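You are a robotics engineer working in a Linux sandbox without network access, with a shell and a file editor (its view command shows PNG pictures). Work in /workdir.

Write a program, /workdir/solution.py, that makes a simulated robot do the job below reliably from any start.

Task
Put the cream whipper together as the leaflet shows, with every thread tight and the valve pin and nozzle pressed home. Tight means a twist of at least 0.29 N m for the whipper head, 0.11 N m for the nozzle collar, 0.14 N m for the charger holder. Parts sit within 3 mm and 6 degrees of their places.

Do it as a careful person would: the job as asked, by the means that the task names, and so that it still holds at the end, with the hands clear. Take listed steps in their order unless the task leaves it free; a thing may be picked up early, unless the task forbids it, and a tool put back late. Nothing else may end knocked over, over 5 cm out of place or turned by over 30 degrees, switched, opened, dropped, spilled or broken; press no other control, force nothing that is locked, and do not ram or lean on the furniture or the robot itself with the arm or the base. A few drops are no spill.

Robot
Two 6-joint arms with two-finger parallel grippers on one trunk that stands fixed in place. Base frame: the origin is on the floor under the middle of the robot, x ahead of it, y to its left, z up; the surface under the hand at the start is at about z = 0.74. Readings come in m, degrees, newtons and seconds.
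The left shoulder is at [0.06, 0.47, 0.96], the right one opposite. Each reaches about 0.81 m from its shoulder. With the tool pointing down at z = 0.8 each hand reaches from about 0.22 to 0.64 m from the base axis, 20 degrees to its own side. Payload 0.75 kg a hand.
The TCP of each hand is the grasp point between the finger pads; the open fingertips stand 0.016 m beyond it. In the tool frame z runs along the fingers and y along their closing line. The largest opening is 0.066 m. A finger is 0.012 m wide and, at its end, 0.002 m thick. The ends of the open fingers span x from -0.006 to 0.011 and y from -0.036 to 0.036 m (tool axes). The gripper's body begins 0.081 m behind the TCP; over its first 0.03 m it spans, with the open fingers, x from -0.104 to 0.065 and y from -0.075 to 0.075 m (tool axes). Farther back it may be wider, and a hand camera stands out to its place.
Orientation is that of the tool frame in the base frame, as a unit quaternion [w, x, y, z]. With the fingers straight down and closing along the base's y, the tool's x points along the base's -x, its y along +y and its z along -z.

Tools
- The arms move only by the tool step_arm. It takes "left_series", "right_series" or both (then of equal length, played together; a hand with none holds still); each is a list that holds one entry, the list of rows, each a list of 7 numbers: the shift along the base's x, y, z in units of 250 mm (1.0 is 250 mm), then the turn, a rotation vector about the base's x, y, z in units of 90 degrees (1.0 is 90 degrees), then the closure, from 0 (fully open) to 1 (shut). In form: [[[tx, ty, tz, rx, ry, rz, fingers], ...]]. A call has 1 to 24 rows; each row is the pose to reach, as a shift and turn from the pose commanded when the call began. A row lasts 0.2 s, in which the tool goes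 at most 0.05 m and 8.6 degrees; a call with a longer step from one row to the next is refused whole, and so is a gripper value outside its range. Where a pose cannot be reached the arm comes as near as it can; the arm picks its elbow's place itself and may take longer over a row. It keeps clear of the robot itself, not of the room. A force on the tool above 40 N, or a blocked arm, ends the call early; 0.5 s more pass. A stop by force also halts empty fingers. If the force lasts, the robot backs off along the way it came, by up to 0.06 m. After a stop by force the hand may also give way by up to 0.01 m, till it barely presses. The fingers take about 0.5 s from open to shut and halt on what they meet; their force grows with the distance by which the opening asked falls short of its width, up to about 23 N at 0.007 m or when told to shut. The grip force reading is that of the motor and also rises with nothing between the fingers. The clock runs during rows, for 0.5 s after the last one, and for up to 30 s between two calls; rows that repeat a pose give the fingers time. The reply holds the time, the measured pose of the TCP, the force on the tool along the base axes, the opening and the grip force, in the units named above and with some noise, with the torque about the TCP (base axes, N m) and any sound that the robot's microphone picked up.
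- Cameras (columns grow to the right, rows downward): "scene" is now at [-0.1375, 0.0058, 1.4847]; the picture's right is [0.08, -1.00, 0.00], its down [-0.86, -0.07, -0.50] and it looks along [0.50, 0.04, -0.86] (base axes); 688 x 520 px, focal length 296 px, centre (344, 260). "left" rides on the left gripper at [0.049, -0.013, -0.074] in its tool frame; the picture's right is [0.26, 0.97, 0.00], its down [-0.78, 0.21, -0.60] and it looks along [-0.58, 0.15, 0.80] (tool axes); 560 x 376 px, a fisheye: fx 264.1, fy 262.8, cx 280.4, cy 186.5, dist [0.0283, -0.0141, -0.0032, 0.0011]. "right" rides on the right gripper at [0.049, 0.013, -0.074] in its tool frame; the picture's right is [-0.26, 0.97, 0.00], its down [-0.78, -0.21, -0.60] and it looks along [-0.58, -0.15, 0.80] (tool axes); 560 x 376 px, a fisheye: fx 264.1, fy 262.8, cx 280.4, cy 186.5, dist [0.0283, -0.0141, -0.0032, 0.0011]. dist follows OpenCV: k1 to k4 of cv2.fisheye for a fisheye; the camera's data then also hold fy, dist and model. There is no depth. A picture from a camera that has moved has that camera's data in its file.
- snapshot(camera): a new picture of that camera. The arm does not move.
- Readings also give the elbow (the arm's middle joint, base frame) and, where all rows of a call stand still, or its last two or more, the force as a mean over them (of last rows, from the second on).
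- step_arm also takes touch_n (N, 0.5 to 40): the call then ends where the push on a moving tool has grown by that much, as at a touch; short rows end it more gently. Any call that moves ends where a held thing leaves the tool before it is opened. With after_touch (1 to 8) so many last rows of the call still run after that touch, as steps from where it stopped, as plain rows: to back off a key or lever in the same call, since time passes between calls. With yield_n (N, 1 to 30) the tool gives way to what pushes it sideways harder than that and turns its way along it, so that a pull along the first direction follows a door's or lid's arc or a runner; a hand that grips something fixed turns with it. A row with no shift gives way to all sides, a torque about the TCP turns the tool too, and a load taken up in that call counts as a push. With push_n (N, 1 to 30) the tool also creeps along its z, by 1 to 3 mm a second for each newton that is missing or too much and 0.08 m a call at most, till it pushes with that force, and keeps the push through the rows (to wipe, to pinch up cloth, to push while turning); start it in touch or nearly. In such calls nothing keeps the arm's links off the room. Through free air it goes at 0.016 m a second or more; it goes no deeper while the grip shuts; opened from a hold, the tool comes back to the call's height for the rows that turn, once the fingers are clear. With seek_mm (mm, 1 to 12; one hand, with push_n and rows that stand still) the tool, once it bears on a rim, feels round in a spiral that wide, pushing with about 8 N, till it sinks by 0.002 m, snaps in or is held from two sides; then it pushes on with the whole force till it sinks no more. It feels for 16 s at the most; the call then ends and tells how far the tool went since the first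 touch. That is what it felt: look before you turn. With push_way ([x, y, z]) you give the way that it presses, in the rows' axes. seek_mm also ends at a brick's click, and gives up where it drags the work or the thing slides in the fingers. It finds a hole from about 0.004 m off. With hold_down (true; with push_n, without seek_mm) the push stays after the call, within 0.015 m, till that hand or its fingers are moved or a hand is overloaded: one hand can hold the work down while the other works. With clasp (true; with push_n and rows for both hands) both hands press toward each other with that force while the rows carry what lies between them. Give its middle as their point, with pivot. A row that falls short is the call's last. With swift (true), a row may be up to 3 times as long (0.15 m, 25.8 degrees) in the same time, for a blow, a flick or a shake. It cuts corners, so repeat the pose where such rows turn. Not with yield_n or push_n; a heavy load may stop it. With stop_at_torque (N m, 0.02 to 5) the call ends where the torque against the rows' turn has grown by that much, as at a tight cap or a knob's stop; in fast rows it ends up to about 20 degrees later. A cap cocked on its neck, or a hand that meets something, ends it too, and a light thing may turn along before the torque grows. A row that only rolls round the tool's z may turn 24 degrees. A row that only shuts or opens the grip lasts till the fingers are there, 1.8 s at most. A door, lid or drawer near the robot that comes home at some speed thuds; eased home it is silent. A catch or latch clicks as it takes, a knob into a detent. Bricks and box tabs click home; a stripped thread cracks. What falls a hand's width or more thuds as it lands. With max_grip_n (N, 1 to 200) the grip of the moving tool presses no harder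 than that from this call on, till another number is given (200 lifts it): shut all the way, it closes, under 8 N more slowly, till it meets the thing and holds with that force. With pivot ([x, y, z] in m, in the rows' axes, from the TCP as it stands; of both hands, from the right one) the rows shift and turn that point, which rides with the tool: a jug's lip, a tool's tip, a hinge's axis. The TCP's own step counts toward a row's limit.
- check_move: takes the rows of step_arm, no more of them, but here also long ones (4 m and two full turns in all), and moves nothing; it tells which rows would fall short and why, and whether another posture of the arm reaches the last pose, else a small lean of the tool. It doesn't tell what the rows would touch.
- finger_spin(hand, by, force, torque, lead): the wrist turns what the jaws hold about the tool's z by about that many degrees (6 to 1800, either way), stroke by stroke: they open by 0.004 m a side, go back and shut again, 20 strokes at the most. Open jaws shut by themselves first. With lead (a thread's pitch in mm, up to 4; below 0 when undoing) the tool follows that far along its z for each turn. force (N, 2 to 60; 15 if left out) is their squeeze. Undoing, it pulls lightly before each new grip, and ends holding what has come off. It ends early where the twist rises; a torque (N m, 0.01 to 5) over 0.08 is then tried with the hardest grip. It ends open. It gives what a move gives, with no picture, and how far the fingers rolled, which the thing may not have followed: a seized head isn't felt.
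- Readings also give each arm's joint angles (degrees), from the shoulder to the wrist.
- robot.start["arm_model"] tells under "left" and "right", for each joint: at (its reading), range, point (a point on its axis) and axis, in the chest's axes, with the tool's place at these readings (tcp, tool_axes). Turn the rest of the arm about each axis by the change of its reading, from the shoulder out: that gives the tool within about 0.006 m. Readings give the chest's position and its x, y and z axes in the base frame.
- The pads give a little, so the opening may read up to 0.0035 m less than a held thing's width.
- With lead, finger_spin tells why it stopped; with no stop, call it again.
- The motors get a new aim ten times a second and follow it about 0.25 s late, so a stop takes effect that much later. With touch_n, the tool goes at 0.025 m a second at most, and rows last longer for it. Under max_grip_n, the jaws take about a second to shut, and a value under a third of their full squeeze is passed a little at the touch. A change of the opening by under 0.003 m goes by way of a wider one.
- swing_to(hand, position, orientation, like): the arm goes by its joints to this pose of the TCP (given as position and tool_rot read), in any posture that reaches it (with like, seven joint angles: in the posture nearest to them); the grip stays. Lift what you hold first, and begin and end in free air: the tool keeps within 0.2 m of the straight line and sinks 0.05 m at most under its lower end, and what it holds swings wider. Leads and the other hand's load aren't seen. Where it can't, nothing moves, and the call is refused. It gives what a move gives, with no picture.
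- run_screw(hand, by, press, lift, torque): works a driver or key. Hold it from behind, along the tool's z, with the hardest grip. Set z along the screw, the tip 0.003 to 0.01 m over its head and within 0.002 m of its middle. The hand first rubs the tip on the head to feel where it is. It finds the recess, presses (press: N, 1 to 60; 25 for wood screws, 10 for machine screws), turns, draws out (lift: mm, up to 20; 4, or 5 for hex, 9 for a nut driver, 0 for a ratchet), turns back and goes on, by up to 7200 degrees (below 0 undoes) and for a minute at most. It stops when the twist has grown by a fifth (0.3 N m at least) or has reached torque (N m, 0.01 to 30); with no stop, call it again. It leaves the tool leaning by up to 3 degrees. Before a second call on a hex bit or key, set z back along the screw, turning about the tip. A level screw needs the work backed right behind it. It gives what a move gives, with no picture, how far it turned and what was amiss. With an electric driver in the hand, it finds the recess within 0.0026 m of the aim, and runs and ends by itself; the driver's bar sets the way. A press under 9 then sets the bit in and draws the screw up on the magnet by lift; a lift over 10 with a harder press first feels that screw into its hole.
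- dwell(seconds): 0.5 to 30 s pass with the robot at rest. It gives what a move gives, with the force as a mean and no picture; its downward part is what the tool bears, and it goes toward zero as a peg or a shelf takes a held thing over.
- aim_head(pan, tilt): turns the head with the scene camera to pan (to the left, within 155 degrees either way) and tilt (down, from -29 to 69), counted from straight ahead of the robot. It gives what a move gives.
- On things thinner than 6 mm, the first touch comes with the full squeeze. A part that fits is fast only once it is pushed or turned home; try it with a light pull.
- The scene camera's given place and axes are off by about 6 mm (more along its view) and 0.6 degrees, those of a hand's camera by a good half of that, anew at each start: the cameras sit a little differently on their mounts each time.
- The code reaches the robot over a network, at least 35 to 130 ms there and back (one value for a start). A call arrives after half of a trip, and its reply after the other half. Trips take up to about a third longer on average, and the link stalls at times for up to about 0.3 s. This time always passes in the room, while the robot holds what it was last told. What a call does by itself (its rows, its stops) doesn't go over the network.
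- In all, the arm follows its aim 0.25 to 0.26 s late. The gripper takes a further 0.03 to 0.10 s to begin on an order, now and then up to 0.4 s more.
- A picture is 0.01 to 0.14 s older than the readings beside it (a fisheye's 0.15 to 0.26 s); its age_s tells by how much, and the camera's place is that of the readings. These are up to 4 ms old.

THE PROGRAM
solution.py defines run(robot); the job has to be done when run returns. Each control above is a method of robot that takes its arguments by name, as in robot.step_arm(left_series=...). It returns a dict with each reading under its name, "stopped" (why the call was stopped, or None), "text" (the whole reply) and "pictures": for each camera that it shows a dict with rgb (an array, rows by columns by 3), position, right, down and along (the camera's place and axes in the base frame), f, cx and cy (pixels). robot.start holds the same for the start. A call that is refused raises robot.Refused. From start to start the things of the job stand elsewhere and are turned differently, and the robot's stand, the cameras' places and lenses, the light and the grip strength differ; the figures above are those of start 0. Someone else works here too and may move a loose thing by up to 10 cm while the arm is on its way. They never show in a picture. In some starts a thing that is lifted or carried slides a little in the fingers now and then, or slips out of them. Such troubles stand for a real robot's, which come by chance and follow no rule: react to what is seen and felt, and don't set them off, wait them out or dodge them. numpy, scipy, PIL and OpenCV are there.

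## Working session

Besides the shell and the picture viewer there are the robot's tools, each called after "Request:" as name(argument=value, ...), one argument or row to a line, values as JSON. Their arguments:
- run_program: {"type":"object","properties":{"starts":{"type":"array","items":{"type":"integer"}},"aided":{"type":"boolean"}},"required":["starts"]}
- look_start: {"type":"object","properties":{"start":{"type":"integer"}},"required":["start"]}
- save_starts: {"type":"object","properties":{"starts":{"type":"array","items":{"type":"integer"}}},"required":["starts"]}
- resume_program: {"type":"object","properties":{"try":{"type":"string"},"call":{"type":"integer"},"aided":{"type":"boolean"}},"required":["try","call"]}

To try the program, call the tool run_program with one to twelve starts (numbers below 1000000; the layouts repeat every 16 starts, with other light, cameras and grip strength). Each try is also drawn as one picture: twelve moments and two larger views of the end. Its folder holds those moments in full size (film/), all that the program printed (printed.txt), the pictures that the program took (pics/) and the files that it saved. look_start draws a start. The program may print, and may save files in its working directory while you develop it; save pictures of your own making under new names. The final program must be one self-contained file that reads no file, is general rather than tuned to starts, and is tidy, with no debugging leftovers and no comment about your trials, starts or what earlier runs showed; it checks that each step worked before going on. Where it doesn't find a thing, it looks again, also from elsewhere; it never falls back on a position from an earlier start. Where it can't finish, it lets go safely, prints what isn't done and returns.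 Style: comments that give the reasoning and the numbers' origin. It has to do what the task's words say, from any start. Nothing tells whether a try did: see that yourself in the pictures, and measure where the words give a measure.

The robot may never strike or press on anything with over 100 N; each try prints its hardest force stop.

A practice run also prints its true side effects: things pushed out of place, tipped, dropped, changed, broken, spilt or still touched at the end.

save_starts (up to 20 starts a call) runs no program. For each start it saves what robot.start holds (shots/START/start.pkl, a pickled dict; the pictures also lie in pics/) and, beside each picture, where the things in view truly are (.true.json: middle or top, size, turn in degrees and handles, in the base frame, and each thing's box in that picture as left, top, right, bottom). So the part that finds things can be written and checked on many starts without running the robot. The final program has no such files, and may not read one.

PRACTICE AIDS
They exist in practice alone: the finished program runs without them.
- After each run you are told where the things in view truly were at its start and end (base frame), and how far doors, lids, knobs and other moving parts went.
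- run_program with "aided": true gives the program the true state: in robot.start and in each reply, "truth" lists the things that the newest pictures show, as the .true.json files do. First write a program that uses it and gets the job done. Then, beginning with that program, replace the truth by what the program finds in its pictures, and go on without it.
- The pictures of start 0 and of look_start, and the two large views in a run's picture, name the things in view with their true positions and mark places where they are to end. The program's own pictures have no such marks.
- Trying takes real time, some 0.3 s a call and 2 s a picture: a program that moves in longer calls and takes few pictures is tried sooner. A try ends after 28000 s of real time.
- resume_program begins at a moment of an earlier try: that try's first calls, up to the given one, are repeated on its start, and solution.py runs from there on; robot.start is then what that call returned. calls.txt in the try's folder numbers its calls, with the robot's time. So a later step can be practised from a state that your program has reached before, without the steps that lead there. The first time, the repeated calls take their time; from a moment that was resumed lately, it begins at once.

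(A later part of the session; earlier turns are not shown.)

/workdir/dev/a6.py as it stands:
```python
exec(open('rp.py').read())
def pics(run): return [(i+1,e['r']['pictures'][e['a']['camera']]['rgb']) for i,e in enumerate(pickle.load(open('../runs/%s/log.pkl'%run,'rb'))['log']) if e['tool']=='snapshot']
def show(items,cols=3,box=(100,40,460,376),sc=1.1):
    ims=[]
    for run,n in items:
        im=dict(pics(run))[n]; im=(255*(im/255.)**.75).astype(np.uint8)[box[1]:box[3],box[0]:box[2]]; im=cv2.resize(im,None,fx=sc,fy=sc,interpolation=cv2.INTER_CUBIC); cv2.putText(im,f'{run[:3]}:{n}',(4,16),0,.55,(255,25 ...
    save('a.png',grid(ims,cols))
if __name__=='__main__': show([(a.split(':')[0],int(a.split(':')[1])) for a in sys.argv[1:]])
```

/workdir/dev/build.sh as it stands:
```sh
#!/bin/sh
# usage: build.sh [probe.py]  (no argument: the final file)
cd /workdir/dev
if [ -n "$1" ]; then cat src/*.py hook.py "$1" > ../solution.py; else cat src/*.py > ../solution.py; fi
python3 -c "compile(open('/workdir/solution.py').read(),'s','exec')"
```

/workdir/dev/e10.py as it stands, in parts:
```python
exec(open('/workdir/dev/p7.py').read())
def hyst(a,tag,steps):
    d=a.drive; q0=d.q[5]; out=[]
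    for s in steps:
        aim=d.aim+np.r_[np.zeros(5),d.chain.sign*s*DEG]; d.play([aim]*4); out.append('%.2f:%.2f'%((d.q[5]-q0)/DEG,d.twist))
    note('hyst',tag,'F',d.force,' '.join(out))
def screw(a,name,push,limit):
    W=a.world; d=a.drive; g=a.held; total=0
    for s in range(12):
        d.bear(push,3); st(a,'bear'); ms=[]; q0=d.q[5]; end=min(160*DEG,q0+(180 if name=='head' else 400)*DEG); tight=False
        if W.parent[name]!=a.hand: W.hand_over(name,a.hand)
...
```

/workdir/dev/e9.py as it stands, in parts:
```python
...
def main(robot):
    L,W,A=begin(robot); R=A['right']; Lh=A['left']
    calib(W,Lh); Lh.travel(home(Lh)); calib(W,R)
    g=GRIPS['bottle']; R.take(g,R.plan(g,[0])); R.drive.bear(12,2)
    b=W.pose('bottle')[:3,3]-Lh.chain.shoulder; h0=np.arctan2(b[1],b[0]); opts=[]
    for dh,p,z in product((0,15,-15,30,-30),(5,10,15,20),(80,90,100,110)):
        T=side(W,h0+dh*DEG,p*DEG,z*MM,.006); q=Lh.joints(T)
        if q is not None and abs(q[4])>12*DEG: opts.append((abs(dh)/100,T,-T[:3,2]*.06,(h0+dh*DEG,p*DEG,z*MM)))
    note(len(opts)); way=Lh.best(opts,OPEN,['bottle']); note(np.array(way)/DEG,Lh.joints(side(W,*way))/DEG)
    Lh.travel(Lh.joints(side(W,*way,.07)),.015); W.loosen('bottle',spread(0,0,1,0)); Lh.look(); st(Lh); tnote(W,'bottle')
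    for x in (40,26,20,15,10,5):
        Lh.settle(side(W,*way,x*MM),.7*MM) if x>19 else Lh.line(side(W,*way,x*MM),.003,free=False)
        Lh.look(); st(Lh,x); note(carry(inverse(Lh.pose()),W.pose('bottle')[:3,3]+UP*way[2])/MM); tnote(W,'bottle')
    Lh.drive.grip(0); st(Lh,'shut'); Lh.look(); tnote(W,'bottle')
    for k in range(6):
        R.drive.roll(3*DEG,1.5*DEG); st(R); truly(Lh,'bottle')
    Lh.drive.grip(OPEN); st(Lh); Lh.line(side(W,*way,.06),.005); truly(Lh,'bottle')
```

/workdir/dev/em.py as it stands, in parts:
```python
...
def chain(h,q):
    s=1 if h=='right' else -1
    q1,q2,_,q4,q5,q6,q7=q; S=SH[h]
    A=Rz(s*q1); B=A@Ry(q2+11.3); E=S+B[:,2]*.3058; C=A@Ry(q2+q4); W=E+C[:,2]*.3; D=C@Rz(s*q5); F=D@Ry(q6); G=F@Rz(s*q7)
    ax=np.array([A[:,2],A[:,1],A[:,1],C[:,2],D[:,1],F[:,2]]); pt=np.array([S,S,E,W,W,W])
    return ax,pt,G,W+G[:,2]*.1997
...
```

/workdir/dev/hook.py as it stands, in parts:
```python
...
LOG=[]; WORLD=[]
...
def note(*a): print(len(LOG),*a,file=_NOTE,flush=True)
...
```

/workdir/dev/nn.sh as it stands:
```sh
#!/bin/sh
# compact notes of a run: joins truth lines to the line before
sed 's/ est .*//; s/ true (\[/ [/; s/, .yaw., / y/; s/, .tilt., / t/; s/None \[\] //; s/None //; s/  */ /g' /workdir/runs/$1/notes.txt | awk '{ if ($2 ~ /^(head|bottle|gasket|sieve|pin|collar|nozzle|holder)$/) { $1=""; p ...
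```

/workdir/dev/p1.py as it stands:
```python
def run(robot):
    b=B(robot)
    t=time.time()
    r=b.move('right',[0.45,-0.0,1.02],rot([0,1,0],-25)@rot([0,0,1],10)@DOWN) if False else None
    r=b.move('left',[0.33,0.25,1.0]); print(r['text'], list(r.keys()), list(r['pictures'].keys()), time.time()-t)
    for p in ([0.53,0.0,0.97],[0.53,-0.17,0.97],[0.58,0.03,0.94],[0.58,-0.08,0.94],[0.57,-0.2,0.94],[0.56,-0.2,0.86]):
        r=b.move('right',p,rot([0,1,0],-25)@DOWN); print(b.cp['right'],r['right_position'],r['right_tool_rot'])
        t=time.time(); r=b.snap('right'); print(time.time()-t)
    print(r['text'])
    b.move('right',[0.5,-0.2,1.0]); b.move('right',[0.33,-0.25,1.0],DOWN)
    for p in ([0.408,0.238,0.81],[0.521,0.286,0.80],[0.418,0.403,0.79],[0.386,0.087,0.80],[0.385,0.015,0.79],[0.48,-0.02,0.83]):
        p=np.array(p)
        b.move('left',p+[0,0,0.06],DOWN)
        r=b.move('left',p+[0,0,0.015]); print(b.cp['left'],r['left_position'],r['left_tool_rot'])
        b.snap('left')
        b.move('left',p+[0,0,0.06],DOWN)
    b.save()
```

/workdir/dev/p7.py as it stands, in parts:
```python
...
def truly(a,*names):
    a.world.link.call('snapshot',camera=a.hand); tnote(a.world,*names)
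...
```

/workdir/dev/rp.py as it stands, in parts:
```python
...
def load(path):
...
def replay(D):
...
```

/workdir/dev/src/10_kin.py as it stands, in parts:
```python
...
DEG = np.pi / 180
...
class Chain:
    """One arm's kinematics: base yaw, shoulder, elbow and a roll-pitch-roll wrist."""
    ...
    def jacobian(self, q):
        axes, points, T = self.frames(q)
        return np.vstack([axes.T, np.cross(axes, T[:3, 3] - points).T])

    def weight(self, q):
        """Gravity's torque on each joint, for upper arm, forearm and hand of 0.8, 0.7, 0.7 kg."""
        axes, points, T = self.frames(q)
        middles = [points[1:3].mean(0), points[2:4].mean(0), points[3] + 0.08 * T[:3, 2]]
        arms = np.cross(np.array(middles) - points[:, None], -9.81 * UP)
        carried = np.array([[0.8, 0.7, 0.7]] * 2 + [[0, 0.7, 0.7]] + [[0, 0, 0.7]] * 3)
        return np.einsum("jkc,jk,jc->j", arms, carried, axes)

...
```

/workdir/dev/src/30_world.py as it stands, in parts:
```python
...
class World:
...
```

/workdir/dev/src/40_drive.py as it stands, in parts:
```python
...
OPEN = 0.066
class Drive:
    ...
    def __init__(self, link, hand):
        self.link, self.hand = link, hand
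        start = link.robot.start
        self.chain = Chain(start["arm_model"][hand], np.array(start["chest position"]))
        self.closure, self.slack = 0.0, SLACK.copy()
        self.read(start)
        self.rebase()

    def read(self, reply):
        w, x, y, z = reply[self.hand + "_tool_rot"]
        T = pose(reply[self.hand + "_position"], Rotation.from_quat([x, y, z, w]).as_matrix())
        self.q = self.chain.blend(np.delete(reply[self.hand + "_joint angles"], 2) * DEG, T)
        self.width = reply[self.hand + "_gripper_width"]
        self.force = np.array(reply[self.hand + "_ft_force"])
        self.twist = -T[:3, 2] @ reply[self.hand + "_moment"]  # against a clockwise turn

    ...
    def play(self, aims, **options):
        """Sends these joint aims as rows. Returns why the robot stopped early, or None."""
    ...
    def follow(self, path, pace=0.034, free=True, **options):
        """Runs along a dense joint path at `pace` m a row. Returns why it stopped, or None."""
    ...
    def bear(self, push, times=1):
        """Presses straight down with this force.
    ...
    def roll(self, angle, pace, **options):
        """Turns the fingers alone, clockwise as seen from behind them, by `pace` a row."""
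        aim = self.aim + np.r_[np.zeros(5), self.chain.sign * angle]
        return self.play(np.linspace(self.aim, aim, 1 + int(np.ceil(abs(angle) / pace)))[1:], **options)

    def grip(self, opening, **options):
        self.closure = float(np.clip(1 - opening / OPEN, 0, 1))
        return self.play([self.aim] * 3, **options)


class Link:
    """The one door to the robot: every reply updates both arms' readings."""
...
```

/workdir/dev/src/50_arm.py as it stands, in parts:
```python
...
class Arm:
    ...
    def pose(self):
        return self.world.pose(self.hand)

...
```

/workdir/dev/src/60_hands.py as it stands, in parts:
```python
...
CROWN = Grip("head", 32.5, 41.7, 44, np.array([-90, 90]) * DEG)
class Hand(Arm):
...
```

View /workdir/runs/020_start1/film.png

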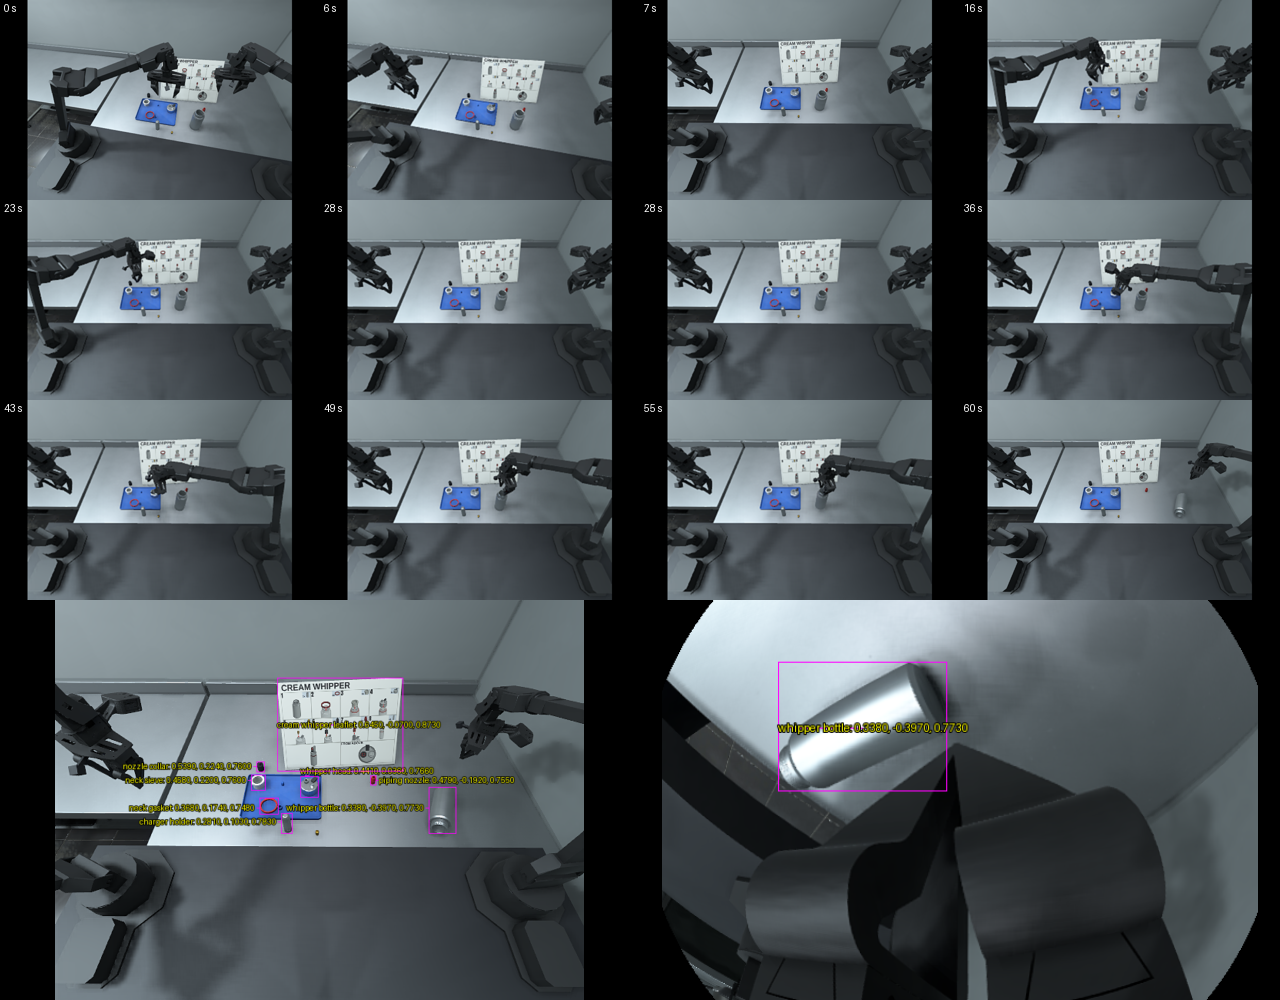

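```bash
cd /workdir/dev && python3 - <<'E'
s=open('e9.py').read()
a=s.index("    for k in range(6):"); b=s.index("    Lh.drive.grip(OPEN)")
s=s[:a]+'''    def hyst(a,tag,steps):
        d=a.drive; q0=d.q[5]; out=[]
        for s in steps:
            aim=d.aim+np.r_[np.zeros(5),d.chain.sign*s*DEG]; d.play([aim]*4); out.append('%.2f:%.2f'%((d.q[5]-q0)/DEG,d.twist))
        note('hyst',tag,'F',d.force,' '.join(out))
    hyst(R,'held',[1]*7+[-.25]*12+[.25]*12+[-.25]*12+[-1]*4); truly(Lh,'bottle')
    for lim in (.2,.3,.4):
        d=R.drive; s=d.roll(12*DEG,.5*DEG,stop_at_torque=lim); note('lim',lim,s,d.twist); R.drive.bear(8,1); R.drive.grip(.056); R.drive.grip(0)
'''+s[b:]
open('e11.py','w').write(s)
E
./build.sh e11.py; python3 - <<'E'
import pickle,glob,numpy as np
for f in sorted(glob.glob('/workdir/runs/0[12][0-9]_*/log.pkl'))[-14:]:
    L=pickle.load(open(f,'rb'))['log']
    print(f[14:26],[ (h,np.round(np.percentile([e['r'][h+'_grasp_force'] for e in L if h+'_grasp_force' in e['r']],97),1)) for h in('left','right')])
L=pickle.load(open('/workdir/runs/020_start21/log.pkl','rb'))['log']
print([e['r'].get('right_gripper_width') for e in L[-12:]])
E
```

```text
016_start8/l [('left', np.float64(21.4)), ('right', np.float64(28.2))]
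017_start3/l [('left', np.float64(23.8)), ('right', np.float64(24.4))]
017_start8/l [('left', np.float64(28.2)), ('right', np.float64(28.3))]
018_start15/ [('left', np.float64(32.8)), ('right', np.float64(32.9))]
018_start7/l [('left', np.float64(32.9)), ('right', np.float64(33.4))]
018_start8/l [('left', np.float64(27.7)), ('right', np.float64(28.5))]
019_start3/l [('left', np.float64(0.1)), ('right', np.float64(24.0))]
019_start7/l [('left', np.float64(33.2)), ('right', np.float64(33.2))]
020_start1/l [('left', np.float64(0.1)), ('right', np.float64(21.7))]
020_start13/ [('left', np.float64(22.0)), ('right', np.float64(22.5))]
020_start21/ [('left', np.float64(32.5)), ('right', np.float64(32.3))]
020_start26/ [('left', np.float64(32.1)), ('right', np.float64(32.5))]
020_start4/l [('left', np.float64(0.2)), ('right', np.float64(29.5))]
020_start7/l [('left', np.float64(14.4)), ('right', np.float64(33.4))]
[None, 0.0657, 0.0657, 0.0657, 0.0657, None, 0.0657, 0.0658, 0.0653, 0.0654, 0.0656, 0.007]
```

Request:
run_program(
  starts=[7,23],
  aided=true,
)

```text
start 7: the program ran to its end; ended at 182 s after 111 calls; force stops 0; side effects: whipper bottle is still touched; picture: runs/021_start7/film.png
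truly, at the start (base frame, m): whipper bottle middle [0.316, -0.14, 0.816], turned -7.0 degrees; neck gasket middle [0.29, 0.281, 0.744], turned 24.0 degrees; neck sieve middle [0.308, 0.116, 0.76], turned 172.0 degrees; whipper head middle [0.436, -0.113, 0.762], turned -43.0 degrees; valve pin middle [0.297, -0.063, 0.751], turned 145.0 degrees; nozzle collar middle [0.502, 0.145, 0.76], turned -128.0 degrees; piping nozzle middle [0.364, -0.07, 0.755], turned -19.0 degrees; charger holder middle [0.379, 0.273, 0.783], turned -11.0 degrees; cream whipper parts tray middle [0.36, 0.08, 0.749], turned -90.0 degrees; cream whipper leaflet middle [0.614, -0.146, 0.873], turned -85.0 degrees
truly, at the end (base frame, m): whipper bottle middle [0.316, -0.142, 0.816], turned -6.0 degrees; neck gasket middle [0.29, 0.281, 0.744], turned 24.0 degrees; neck sieve middle [0.308, 0.116, 0.76], turned 172.0 degrees; whipper head middle [0.436, -0.113, 0.762], turned -43.0 degrees; valve pin middle [0.297, -0.063, 0.751], turned 145.0 degrees; nozzle collar middle [0.502, 0.145, 0.76], turned -128.0 degrees; piping nozzle middle [0.364, -0.07, 0.755], turned -19.0 degrees; charger holder middle [0.379, 0.273, 0.783], turned -11.0 degrees; cream whipper parts tray middle [0.36, 0.08, 0.749], turned -90.0 degrees; cream whipper leaflet middle [0.614, -0.146, 0.873], turned -85.0 degrees

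start 23: the program ran to its end; ended at 186 s after 115 calls; force stops 0; side effects: whipper bottle is still touched; picture: runs/021_start23/film.png
truly, at the start (base frame, m): whipper bottle middle [0.316, -0.14, 0.816], turned -7.0 degrees; neck gasket middle [0.29, 0.281, 0.744], turned 25.0 degrees; neck sieve middle [0.308, 0.116, 0.76], turned 172.0 degrees; whipper head middle [0.436, -0.112, 0.762], turned -43.0 degrees; valve pin middle [0.297, -0.063, 0.751], turned 145.0 degrees; nozzle collar middle [0.502, 0.145, 0.76], turned -128.0 degrees; piping nozzle middle [0.364, -0.07, 0.755], turned -19.0 degrees; charger holder middle [0.379, 0.273, 0.783], turned -11.0 degrees; cream whipper parts tray middle [0.36, 0.08, 0.749], turned -90.0 degrees; cream whipper leaflet middle [0.615, -0.146, 0.873], turned -85.0 degrees
truly, at the end (base frame, m): whipper bottle middle [0.317, -0.14, 0.816], turned -6.0 degrees; neck gasket middle [0.29, 0.281, 0.744], turned 25.0 degrees; neck sieve middle [0.308, 0.116, 0.76], turned 172.0 degrees; whipper head middle [0.436, -0.112, 0.762], turned -43.0 degrees; valve pin middle [0.297, -0.063, 0.751], turned 145.0 degrees; nozzle collar middle [0.502, 0.145, 0.76], turned -128.0 degrees; piping nozzle middle [0.364, -0.07, 0.755], turned -19.0 degrees; charger holder middle [0.379, 0.273, 0.783], turned -11.0 degrees; cream whipper parts tray middle [0.36, 0.08, 0.749], turned -90.0 degrees; cream whipper leaflet middle [0.615, -0.146, 0.873], turned -85.0 degrees
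```

```bash
cd /workdir/dev && for s in 7 23; do grep -E "hyst|lim|shut" ../runs/021_start$s/notes.txt | cut -c1-700; done; ./nn.sh 020_start21 | sed -n '/===== gasket/,/Traceback/p' | cut -c1-200
```

```text
47   st shut p [ 316.5 -138.1  831.5] q6 -145.3 w 64.2 F [-3.5  6.5  4.2] tw 0.1
95 hyst held F [1.4 1.3 8.2] 0.31:-0.01 1.16:0.03 2.42:0.11 2.49:0.20 3.30:0.17 4.01:0.33 4.61:0.37 4.66:0.29 4.65:0.32 4.65:0.28 4.65:0.25 4.65:0.16 4.65:0.14 4.59:0.11 4.59:0.09 4.59:0.00 4.58:-0.04 4.58:-0.08 4.58:-0.03 4.58:-0.08 4.58:-0.04 4.52:0.04 4.51:0.04 4.51:0.06 4.51:0.11 4.50:0.15 4.50:0.13 4.56:0.20 4.56:0.22 4.71:0.30 4.80:0.28 4.83:0.28 4.83:0.23 4.85:0.23 4.85:0.21 4.82:0.24 4.82:0.14 4.82:0.10 4.82:0.02 4.82:0.01 4.74:-0.06 4.66:-0.04 4.66:-0.17 4.44:-0.26 4.13:-0.35 3.39:-0.41 2.90:-0.51
97 lim 0.2 stopped in row 12 (right hand): the torque grew by the amount asked; the commanded pose is now the measured one -0.023127981713325366
101 lim 0.3 stopped in row 8 (right hand): the torque grew by the amount asked; the commanded pose is now the measured one -0.04971461841007111
105 lim 0.4 stopped in row 11 (right hand): the torque grew by the amount asked; the commanded pose is now the measured one -0.05235407456760334
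51   st shut p [ 316.9 -135.1  840.8] q6 -151.4 w 64.7 F [-2.1  4.8  3. ] tw -0.02
99 hyst held F [-3.3 -3.   6.1] 0.12:0.03 0.79:0.09 1.34:0.14 1.83:0.28 2.30:0.35 2.71:0.43 3.42:0.50 3.46:0.39 3.46:0.45 3.46:0.37 3.45:0.42 3.45:0.35 3.45:0.38 3.45:0.26 3.45:0.29 3.42:0.23 3.41:0.19 3.41:0.17 3.39:0.11 3.39:0.08 3.39:0.10 3.40:0.16 3.43:0.14 3.43:0.29 3.43:0.29 3.43:0.33 3.43:0.36 3.43:0.43 3.43:0.41 3.82:0.38 3.86:0.39 3.86:0.38 3.86:0.46 3.86:0.35 3.85:0.34 3.85:0.28 3.85:0.23 3.82:0.18 3.82:0.18 3.82:0.09 3.82:0.08 3.82:0.00 3.82:0.01 3.69:-0.15 3.61:-0.31 3.42:-0.39 2.89:-0.46
101 lim 0.2 stopped in row 11 (right hand): the torque grew by the amount asked; the commanded pose is now the measured one -0.004899496206810054
105 lim 0.3 stopped in row 7 (right hand): the torque grew by the amount asked; the commanded pose is now the measured one -0.019690909908694283
109 lim 0.4 stopped in row 11 (right hand): the torque grew by the amount asked; the commanded pose is now the measured one -0.008514061085576822
42 ===== gasket
42 ferry gasket [0.27 0.04 0.75] [45. 0.]
44 look left {'gasket': 0.79, 'head': 0.77, 'nozzle': 0.83, 'tray': 0.83}
48 look left {'gasket': 0.81, 'head': 0.78, 'nozzle': 0.68, 'tray': 0.81}
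52 look left {'gasket': 0.77, 'head': 0.76, 'nozzle': 0.87, 'tray': 0.89} | gasket [.371, .209, .774], .778 y-90.0 t1)
54 look left {'gasket': 0.78, 'nozzle': 0.85, 'pin': 0.86, 'tray': 0.91}
66 look left {'gasket': 0.83, 'head': 0.81, 'nozzle': 0.86, 'pin': 0.86, 'tray': 0.8}
66 stood gasket 0.1 | gasket [.269, .038, .744], .748 y-75.0 t0)
69 look right {'gasket': 0.77, 'collar': 0.94, 'nozzle': 0.89, 'pin': 0.86, 'tray': 0.88}
74 look right {'gasket': 0.71, 'collar': 0.89, 'nozzle': 0.9, 'pin': 0.82, 'tray': 0.83}
80 RETRY the gasket is not in the grip
80 Traceback (most recent call last):
```

```bash
cd /workdir/dev && cat > e12.py <<'E'
exec(open('/workdir/dev/p7.py').read())
def main(robot):
    L=Link(robot); W=World(L); a=Hand(W,'right'); d=a.drive
    def sweep(j,tag):
        a0=d.aim.copy(); out=[]
        for s in [1,2,3,4,5,4.5,4,3.5,3,2,1,0,-1,-.5,0,.5,1,2,3]:
            aim=a0+np.eye(6)[j]*s*DEG; d.play([aim]*4); r=LOG[-1]['r']
            tq=d.chain.jacobian(d.q).T@np.r_[r['right_moment'],r['right_ft_force']]
            out.append('%.1f:%.2f:%.2f'%(s,(aim[j]-d.q[j])/DEG,tq[j]))
        note(tag,j,'G',d.chain.weight(d.q),' '.join(out))
    for tag,q in (('down',[40,10,80,0,90,0]),('45',[40,10,80,0,45,0]),('horiz',[40,0,50,0,40,0])):
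        d.follow(np.linspace(d.q,np.array(q)*DEG,60)); note(d.q/DEG,a.pose()[:3,2]); sweep(4,tag)
    d.follow(np.linspace(d.q,np.array([40,0,90,80,80,0])*DEG,90)); note(d.q/DEG,a.pose()[:3,2]); sweep(3,'side')
E
./build.sh e12.py
```

```text
(no output)
```

Request:
run_program(
  starts=[7,13],
  aided=true,
)

```text
start 7: the program ran to its end; ended at 123 s after 80 calls; force stops 0; side effects: none; picture: runs/022_start7/film.png
truly, at the start (base frame, m): whipper bottle middle [0.316, -0.14, 0.816], turned -7.0 degrees; neck gasket middle [0.29, 0.281, 0.744], turned 24.0 degrees; neck sieve middle [0.308, 0.116, 0.76], turned 172.0 degrees; whipper head middle [0.436, -0.113, 0.762], turned -43.0 degrees; valve pin middle [0.297, -0.063, 0.751], turned 145.0 degrees; nozzle collar middle [0.502, 0.145, 0.76], turned -128.0 degrees; piping nozzle middle [0.364, -0.07, 0.755], turned -19.0 degrees; charger holder middle [0.379, 0.273, 0.783], turned -11.0 degrees; cream whipper parts tray middle [0.36, 0.08, 0.749], turned -90.0 degrees; cream whipper leaflet middle [0.614, -0.146, 0.873], turned -85.0 degrees
truly, at the end (base frame, m): whipper bottle middle [0.316, -0.14, 0.816], turned -7.0 degrees; neck gasket middle [0.29, 0.281, 0.744], turned 24.0 degrees; neck sieve middle [0.308, 0.116, 0.76], turned 172.0 degrees; whipper head middle [0.436, -0.113, 0.762], turned -43.0 degrees; valve pin middle [0.297, -0.063, 0.751], turned 145.0 degrees; nozzle collar middle [0.502, 0.145, 0.76], turned -128.0 degrees; piping nozzle middle [0.364, -0.07, 0.755], turned -19.0 degrees; charger holder middle [0.379, 0.273, 0.783], turned -11.0 degrees; cream whipper parts tray middle [0.36, 0.08, 0.749], turned -90.0 degrees; cream whipper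 leaflet middle [0.614, -0.146, 0.873], turned -85.0 degrees

start 13: the program ran to its end; ended at 118 s after 80 calls; force stops 0; side effects: none; picture: runs/022_start13/film.png
truly, at the start (base frame, m): whipper bottle middle [0.326, -0.075, 0.816], turned 89.0 degrees; neck gasket middle [0.265, 0.328, 0.744], turned 164.0 degrees; neck sieve middle [0.511, 0.311, 0.756], turned 14.0 degrees; whipper head middle [0.335, 0.209, 0.766], turned 82.0 degrees; valve pin middle [0.431, 0.152, 0.755], turned 32.0 degrees; nozzle collar middle [0.44, -0.069, 0.76], turned 99.0 degrees; piping nozzle middle [0.283, 0.112, 0.759], turned -124.0 degrees; charger holder middle [0.484, 0.215, 0.783], turned -14.0 degrees; cream whipper parts tray middle [0.36, 0.13, 0.749], turned -90.0 degrees; cream whipper leaflet middle [0.575, -0.039, 0.873], turned -89.0 degrees
truly, at the end (base frame, m): whipper bottle middle [0.326, -0.075, 0.816], turned 89.0 degrees; neck gasket middle [0.265, 0.328, 0.744], turned 164.0 degrees; neck sieve middle [0.511, 0.311, 0.756], turned 14.0 degrees; whipper head middle [0.335, 0.209, 0.766], turned 82.0 degrees; valve pin middle [0.431, 0.152, 0.755], turned 32.0 degrees; nozzle collar middle [0.44, -0.069, 0.76], turned 99.0 degrees; piping nozzle middle [0.283, 0.112, 0.759], turned -124.0 degrees; charger holder middle [0.484, 0.215, 0.783], turned -14.0 degrees; cream whipper parts tray middle [0.36, 0.13, 0.749], turned -90.0 degrees; cream whipper leaflet middle [0.575, -0.039, 0.873], turned -89.0 degrees
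```

```bash
cd /workdir/dev && for s in 7 13; do cat ../runs/022_start$s/notes.txt | cut -c1-450; done
```

```text
1 [39.97 10.2  79.54 -0.11 90.36  0.2 ] [-0. -0. -1.]
20 down 4 G [ 0.    5.06  3.05  0.   -0.03  0.  ] 1.0:0.07:0.13 2.0:0.60:-0.29 3.0:0.56:0.09 4.0:0.83:-0.32 5.0:0.48:-0.12 4.5:0.40:-0.49 4.0:0.18:-0.05 3.5:0.05:0.12 3.0:0.13:-0.11 2.0:0.09:0.05 1.0:0.25:-0.80 0.0:0.13:-0.10 -1.0:-0.02:-0.06 -0.5:0.39:-0.43 0.0:0.67:-0.40 0.5:0.79:-0.30 1.0:0.61:0.01 2.0:0.78:-0.04 3.0:0.53:-0.37
21 [40.05  9.84 80.09 -0.08 44.55 -0.1 ] [ 0.55  0.46 -0.7 ]
40 45 4 G [0.   5.37 3.47 0.   0.38 0.  ] 1.0:0.27:-0.94 2.0:0.57:-1.59 3.0:0.67:-1.26 4.0:0.64:-1.12 5.0:0.30:0.15 4.5:-0.08:-0.19 4.0:0.09:-0.28 3.5:-0.38:0.02 3.0:-0.10:-0.33 2.0:-0.21:-0.40 1.0:-0.47:-0.27 0.0:-0.30:0.22 -1.0:0.01:-0.78 -0.5:0.35:-1.28 0.0:0.32:-0.55 0.5:-0.39:0.64 1.0:0.10:-0.48 2.0:0.50:-1.06 3.0:0.21:-0.63
41 [39.87 -0.5  50.89 -0.49 40.32  0.45] [ 0.77  0.64 -0.01]
60 horiz 4 G [ 0.    3.9   2.93  0.    0.55 -0.  ] 1.0:0.31:-1.32 2.0:0.42:-0.33 3.0:-0.05:-0.34 4.0:0.41:-0.60 5.0:0.46:0.25 4.5:0.27:-0.41 4.0:0.27:-0.59 3.5:0.17:-0.59 3.0:0.07:0.14 2.0:0.88:-1.62 1.0:0.19:0.29 0.0:0.48:-0.97 -1.0:0.13:-0.92 -0.5:0.60:-0.29 0.0:0.87:-1.44 0.5:0.91:-1.34 1.0:1.00:-1.61 2.0:0.84:-0.39 3.0:0.66:0.22
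61 [40.21 -0.03 90.6  79.98 79.54 -0.44] [-0.49  0.86 -0.17]
80 side 3 G [ 0.    4.26  3.19 -0.54  0.   -0.  ] 1.0:0.53:0.24 2.0:0.65:0.05 3.0:0.41:0.48 4.0:0.63:0.28 5.0:0.69:0.35 4.5:0.14:0.50 4.0:-0.19:0.36 3.5:-0.18:0.35 3.0:-0.32:0.48 2.0:-0.10:0.08 1.0:-0.12:0.24 0.0:-0.23:0.18 -1.0:-0.22:0.20 -0.5:0.39:-0.27 0.0:0.43:-0.13 0.5:0.45:-0.53 1.0:0.56:-0.08 2.0:0.33:0.22 3.0:0.20:0.19
1 [40.02 10.18 80.24 -0.11 89.63  0.17] [ 0. -0. -1.]
20 down 4 G [ 0.    4.99  3.06  0.   -0.03  0.  ] 1.0:0.46:-1.94 2.0:0.30:-1.02 3.0:0.41:-1.23 4.0:0.35:-1.28 5.0:0.15:-0.93 4.5:-0.28:-0.82 4.0:-0.64:0.02 3.5:-0.23:-0.54 3.0:-0.60:-0.15 2.0:0.07:-0.67 1.0:-0.04:-1.06 0.0:-0.46:-0.12 -1.0:-0.48:0.15 -0.5:0.01:-0.65 0.0:0.13:-0.13 0.5:0.44:-1.28 1.0:-0.12:-0.11 2.0:-0.03:-0.50 3.0:0.06:-0.34
21 [40.    9.96 80.1   0.21 45.09 -0.15] [ 0.54  0.46 -0.71]
40 45 4 G [0.   5.44 3.46 0.   0.37 0.  ] 1.0:-0.06:1.01 2.0:-0.28:0.83 3.0:0.25:0.22 4.0:0.30:0.38 5.0:0.32:-0.16 4.5:-0.26:1.07 4.0:-0.71:1.06 3.5:-0.61:1.10 3.0:-0.28:0.41 2.0:-0.60:0.68 1.0:-0.17:0.09 0.0:-0.61:0.25 -1.0:-0.15:-0.39 -0.5:-0.45:0.46 0.0:0.06:0.04 0.5:0.07:-0.08 1.0:0.00:0.19 2.0:0.01:0.26 3.0:0.03:0.23
41 [40.07 -0.19 50.38 -0.75 40.06  0.49] [ 0.77  0.64 -0.  ]
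60 horiz 4 G [0.   3.9  2.89 0.   0.55 0.  ] 1.0:0.25:0.02 2.0:0.42:-0.68 3.0:0.02:-0.12 4.0:-0.36:0.89 5.0:0.50:-1.28 4.5:-0.30:-0.81 4.0:-0.69:0.51 3.5:-0.66:0.02 3.0:-0.34:-0.38 2.0:-0.04:-1.49 1.0:-0.03:-1.44 0.0:-0.24:-1.25 -1.0:-0.97:0.99 -0.5:0.17:-1.31 0.0:0.14:-0.04 0.5:0.40:-1.33 1.0:-0.22:0.78 2.0:-0.16:0.37 3.0:-0.05:-0.41
61 [40.09 -0.06 90.   79.7  79.98  0.26] [-0.49  0.85 -0.18]
80 side 3 G [ 0.    4.25  3.18 -0.54  0.01  0.  ] 1.0:0.71:0.16 2.0:0.50:0.22 3.0:0.54:0.29 4.0:0.61:0.05 5.0:0.48:-0.01 4.5:-0.01:0.24 4.0:-0.04:0.24 3.5:-0.12:0.18 3.0:-0.15:0.24 2.0:-0.22:0.28 1.0:0.20:0.10 0.0:0.21:0.07 -1.0:0.22:0.28 -0.5:0.51:-0.06 0.0:0.95:-0.36 0.5:0.72:-0.39 1.0:0.55:-0.24 2.0:0.89:-0.39 3.0:0.72:-0.30
```

```bash
cd /workdir/dev && export OMP_NUM_THREADS=1
python3 - <<'E'
exec(open('rp.py').read())
D=pickle.load(open('../runs/020_start21/log.pkl','rb')); L=D['log']
ch=Chain(D['start']['arm_model']['right'],np.array(D['start']['chest position'])); print(ch.limits.T/DEG,ch.upper,ch.fore,ch.hand,ch.bend/DEG)
for n in range(69,len(L)+1):
    e=L[n-1]; r=e['r']; print(n,e['tool'],r.get('right_position'),r.get('right_gripper_width'),r.get('right_ft_force'),[(t['centre'],t['tilt']) for t in r.get('truth',[]) or [] if 'gasket' in t['name']])
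W,G=replay(load('../runs/020_start21'))
st=L[73]['world']; W.x,W.cov,W.base,W.parent=st['x'],st['cov'],st['base'],st['parent']
for h,d in W.link.drives.items(): d.q=L[73]['q'][h]
print(W.pose('right'),W.pose('gasket')[:3,3],W.pose('table')[:3,3])
E
python3 a6.py 020_start21:69 020_start21:74
```

```text
[[-175. -104.    2. -175. -105. -175.]
 [ 175.   70.  178.  175.  126.  175.]] 0.3058208952965772 0.299974298899089 0.19972047967096412 11.226585435420864
69 snapshot None None None [([0.269, 0.038, 0.744], 0)]
70 step_arm [0.2632, 0.0459, 0.7813] 0.0657 [-4.4, -8.7, 1.4] [([0.269, 0.038, 0.744], 0)]
71 step_arm [0.2669, 0.0443, 0.7709] 0.0657 [0.7, 3.0, 2.5] [([0.269, 0.038, 0.744], 0)]
72 step_arm [0.2656, 0.0407, 0.7655] 0.0657 [3.2, 9.8, -1.6] [([0.269, 0.038, 0.744], 0)]
73 step_arm [0.2654, 0.0418, 0.7684] 0.0657 [-2.0, -3.7, -2.9] [([0.269, 0.038, 0.744], 0)]
74 snapshot None None None [([0.269, 0.038, 0.744], 0)]
75 step_arm [0.2679, 0.0459, 0.7632] 0.0657 [-2.3, -5.2, 6.5] [([0.269, 0.038, 0.744], 0)]
76 step_arm [0.2654, 0.0415, 0.7598] 0.0658 [-3.1, -7.6, 7.4] [([0.262, 0.028, 0.765], 48)]
77 step_arm [0.2655, 0.0423, 0.7545] 0.0653 [-0.8, -3.4, 5.2] [([0.259, 0.01, 0.769], 90)]
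78 step_arm [0.2656, 0.0428, 0.7582] 0.0654 [2.4, 5.5, -3.6] [([0.259, 0.011, 0.769], 90)]
79 step_arm [0.2657, 0.0407, 0.7544] 0.0656 [-3.4, -8.1, 3.7] [([0.259, 0.011, 0.769], 90)]
80 step_arm [0.2657, 0.0404, 0.7543] 0.007 [-2.5, -7.9, 3.5] [([0.282, 0.03, 0.771], 87)]
[[-0.87  0.5  -0.    0.27]
 [ 0.5   0.87 -0.    0.04]
 [ 0.   -0.   -1.    0.77]
 [ 0.    0.    0.    1.  ]] [0.27 0.04 0.74] [-0.   -0.    0.74]
```

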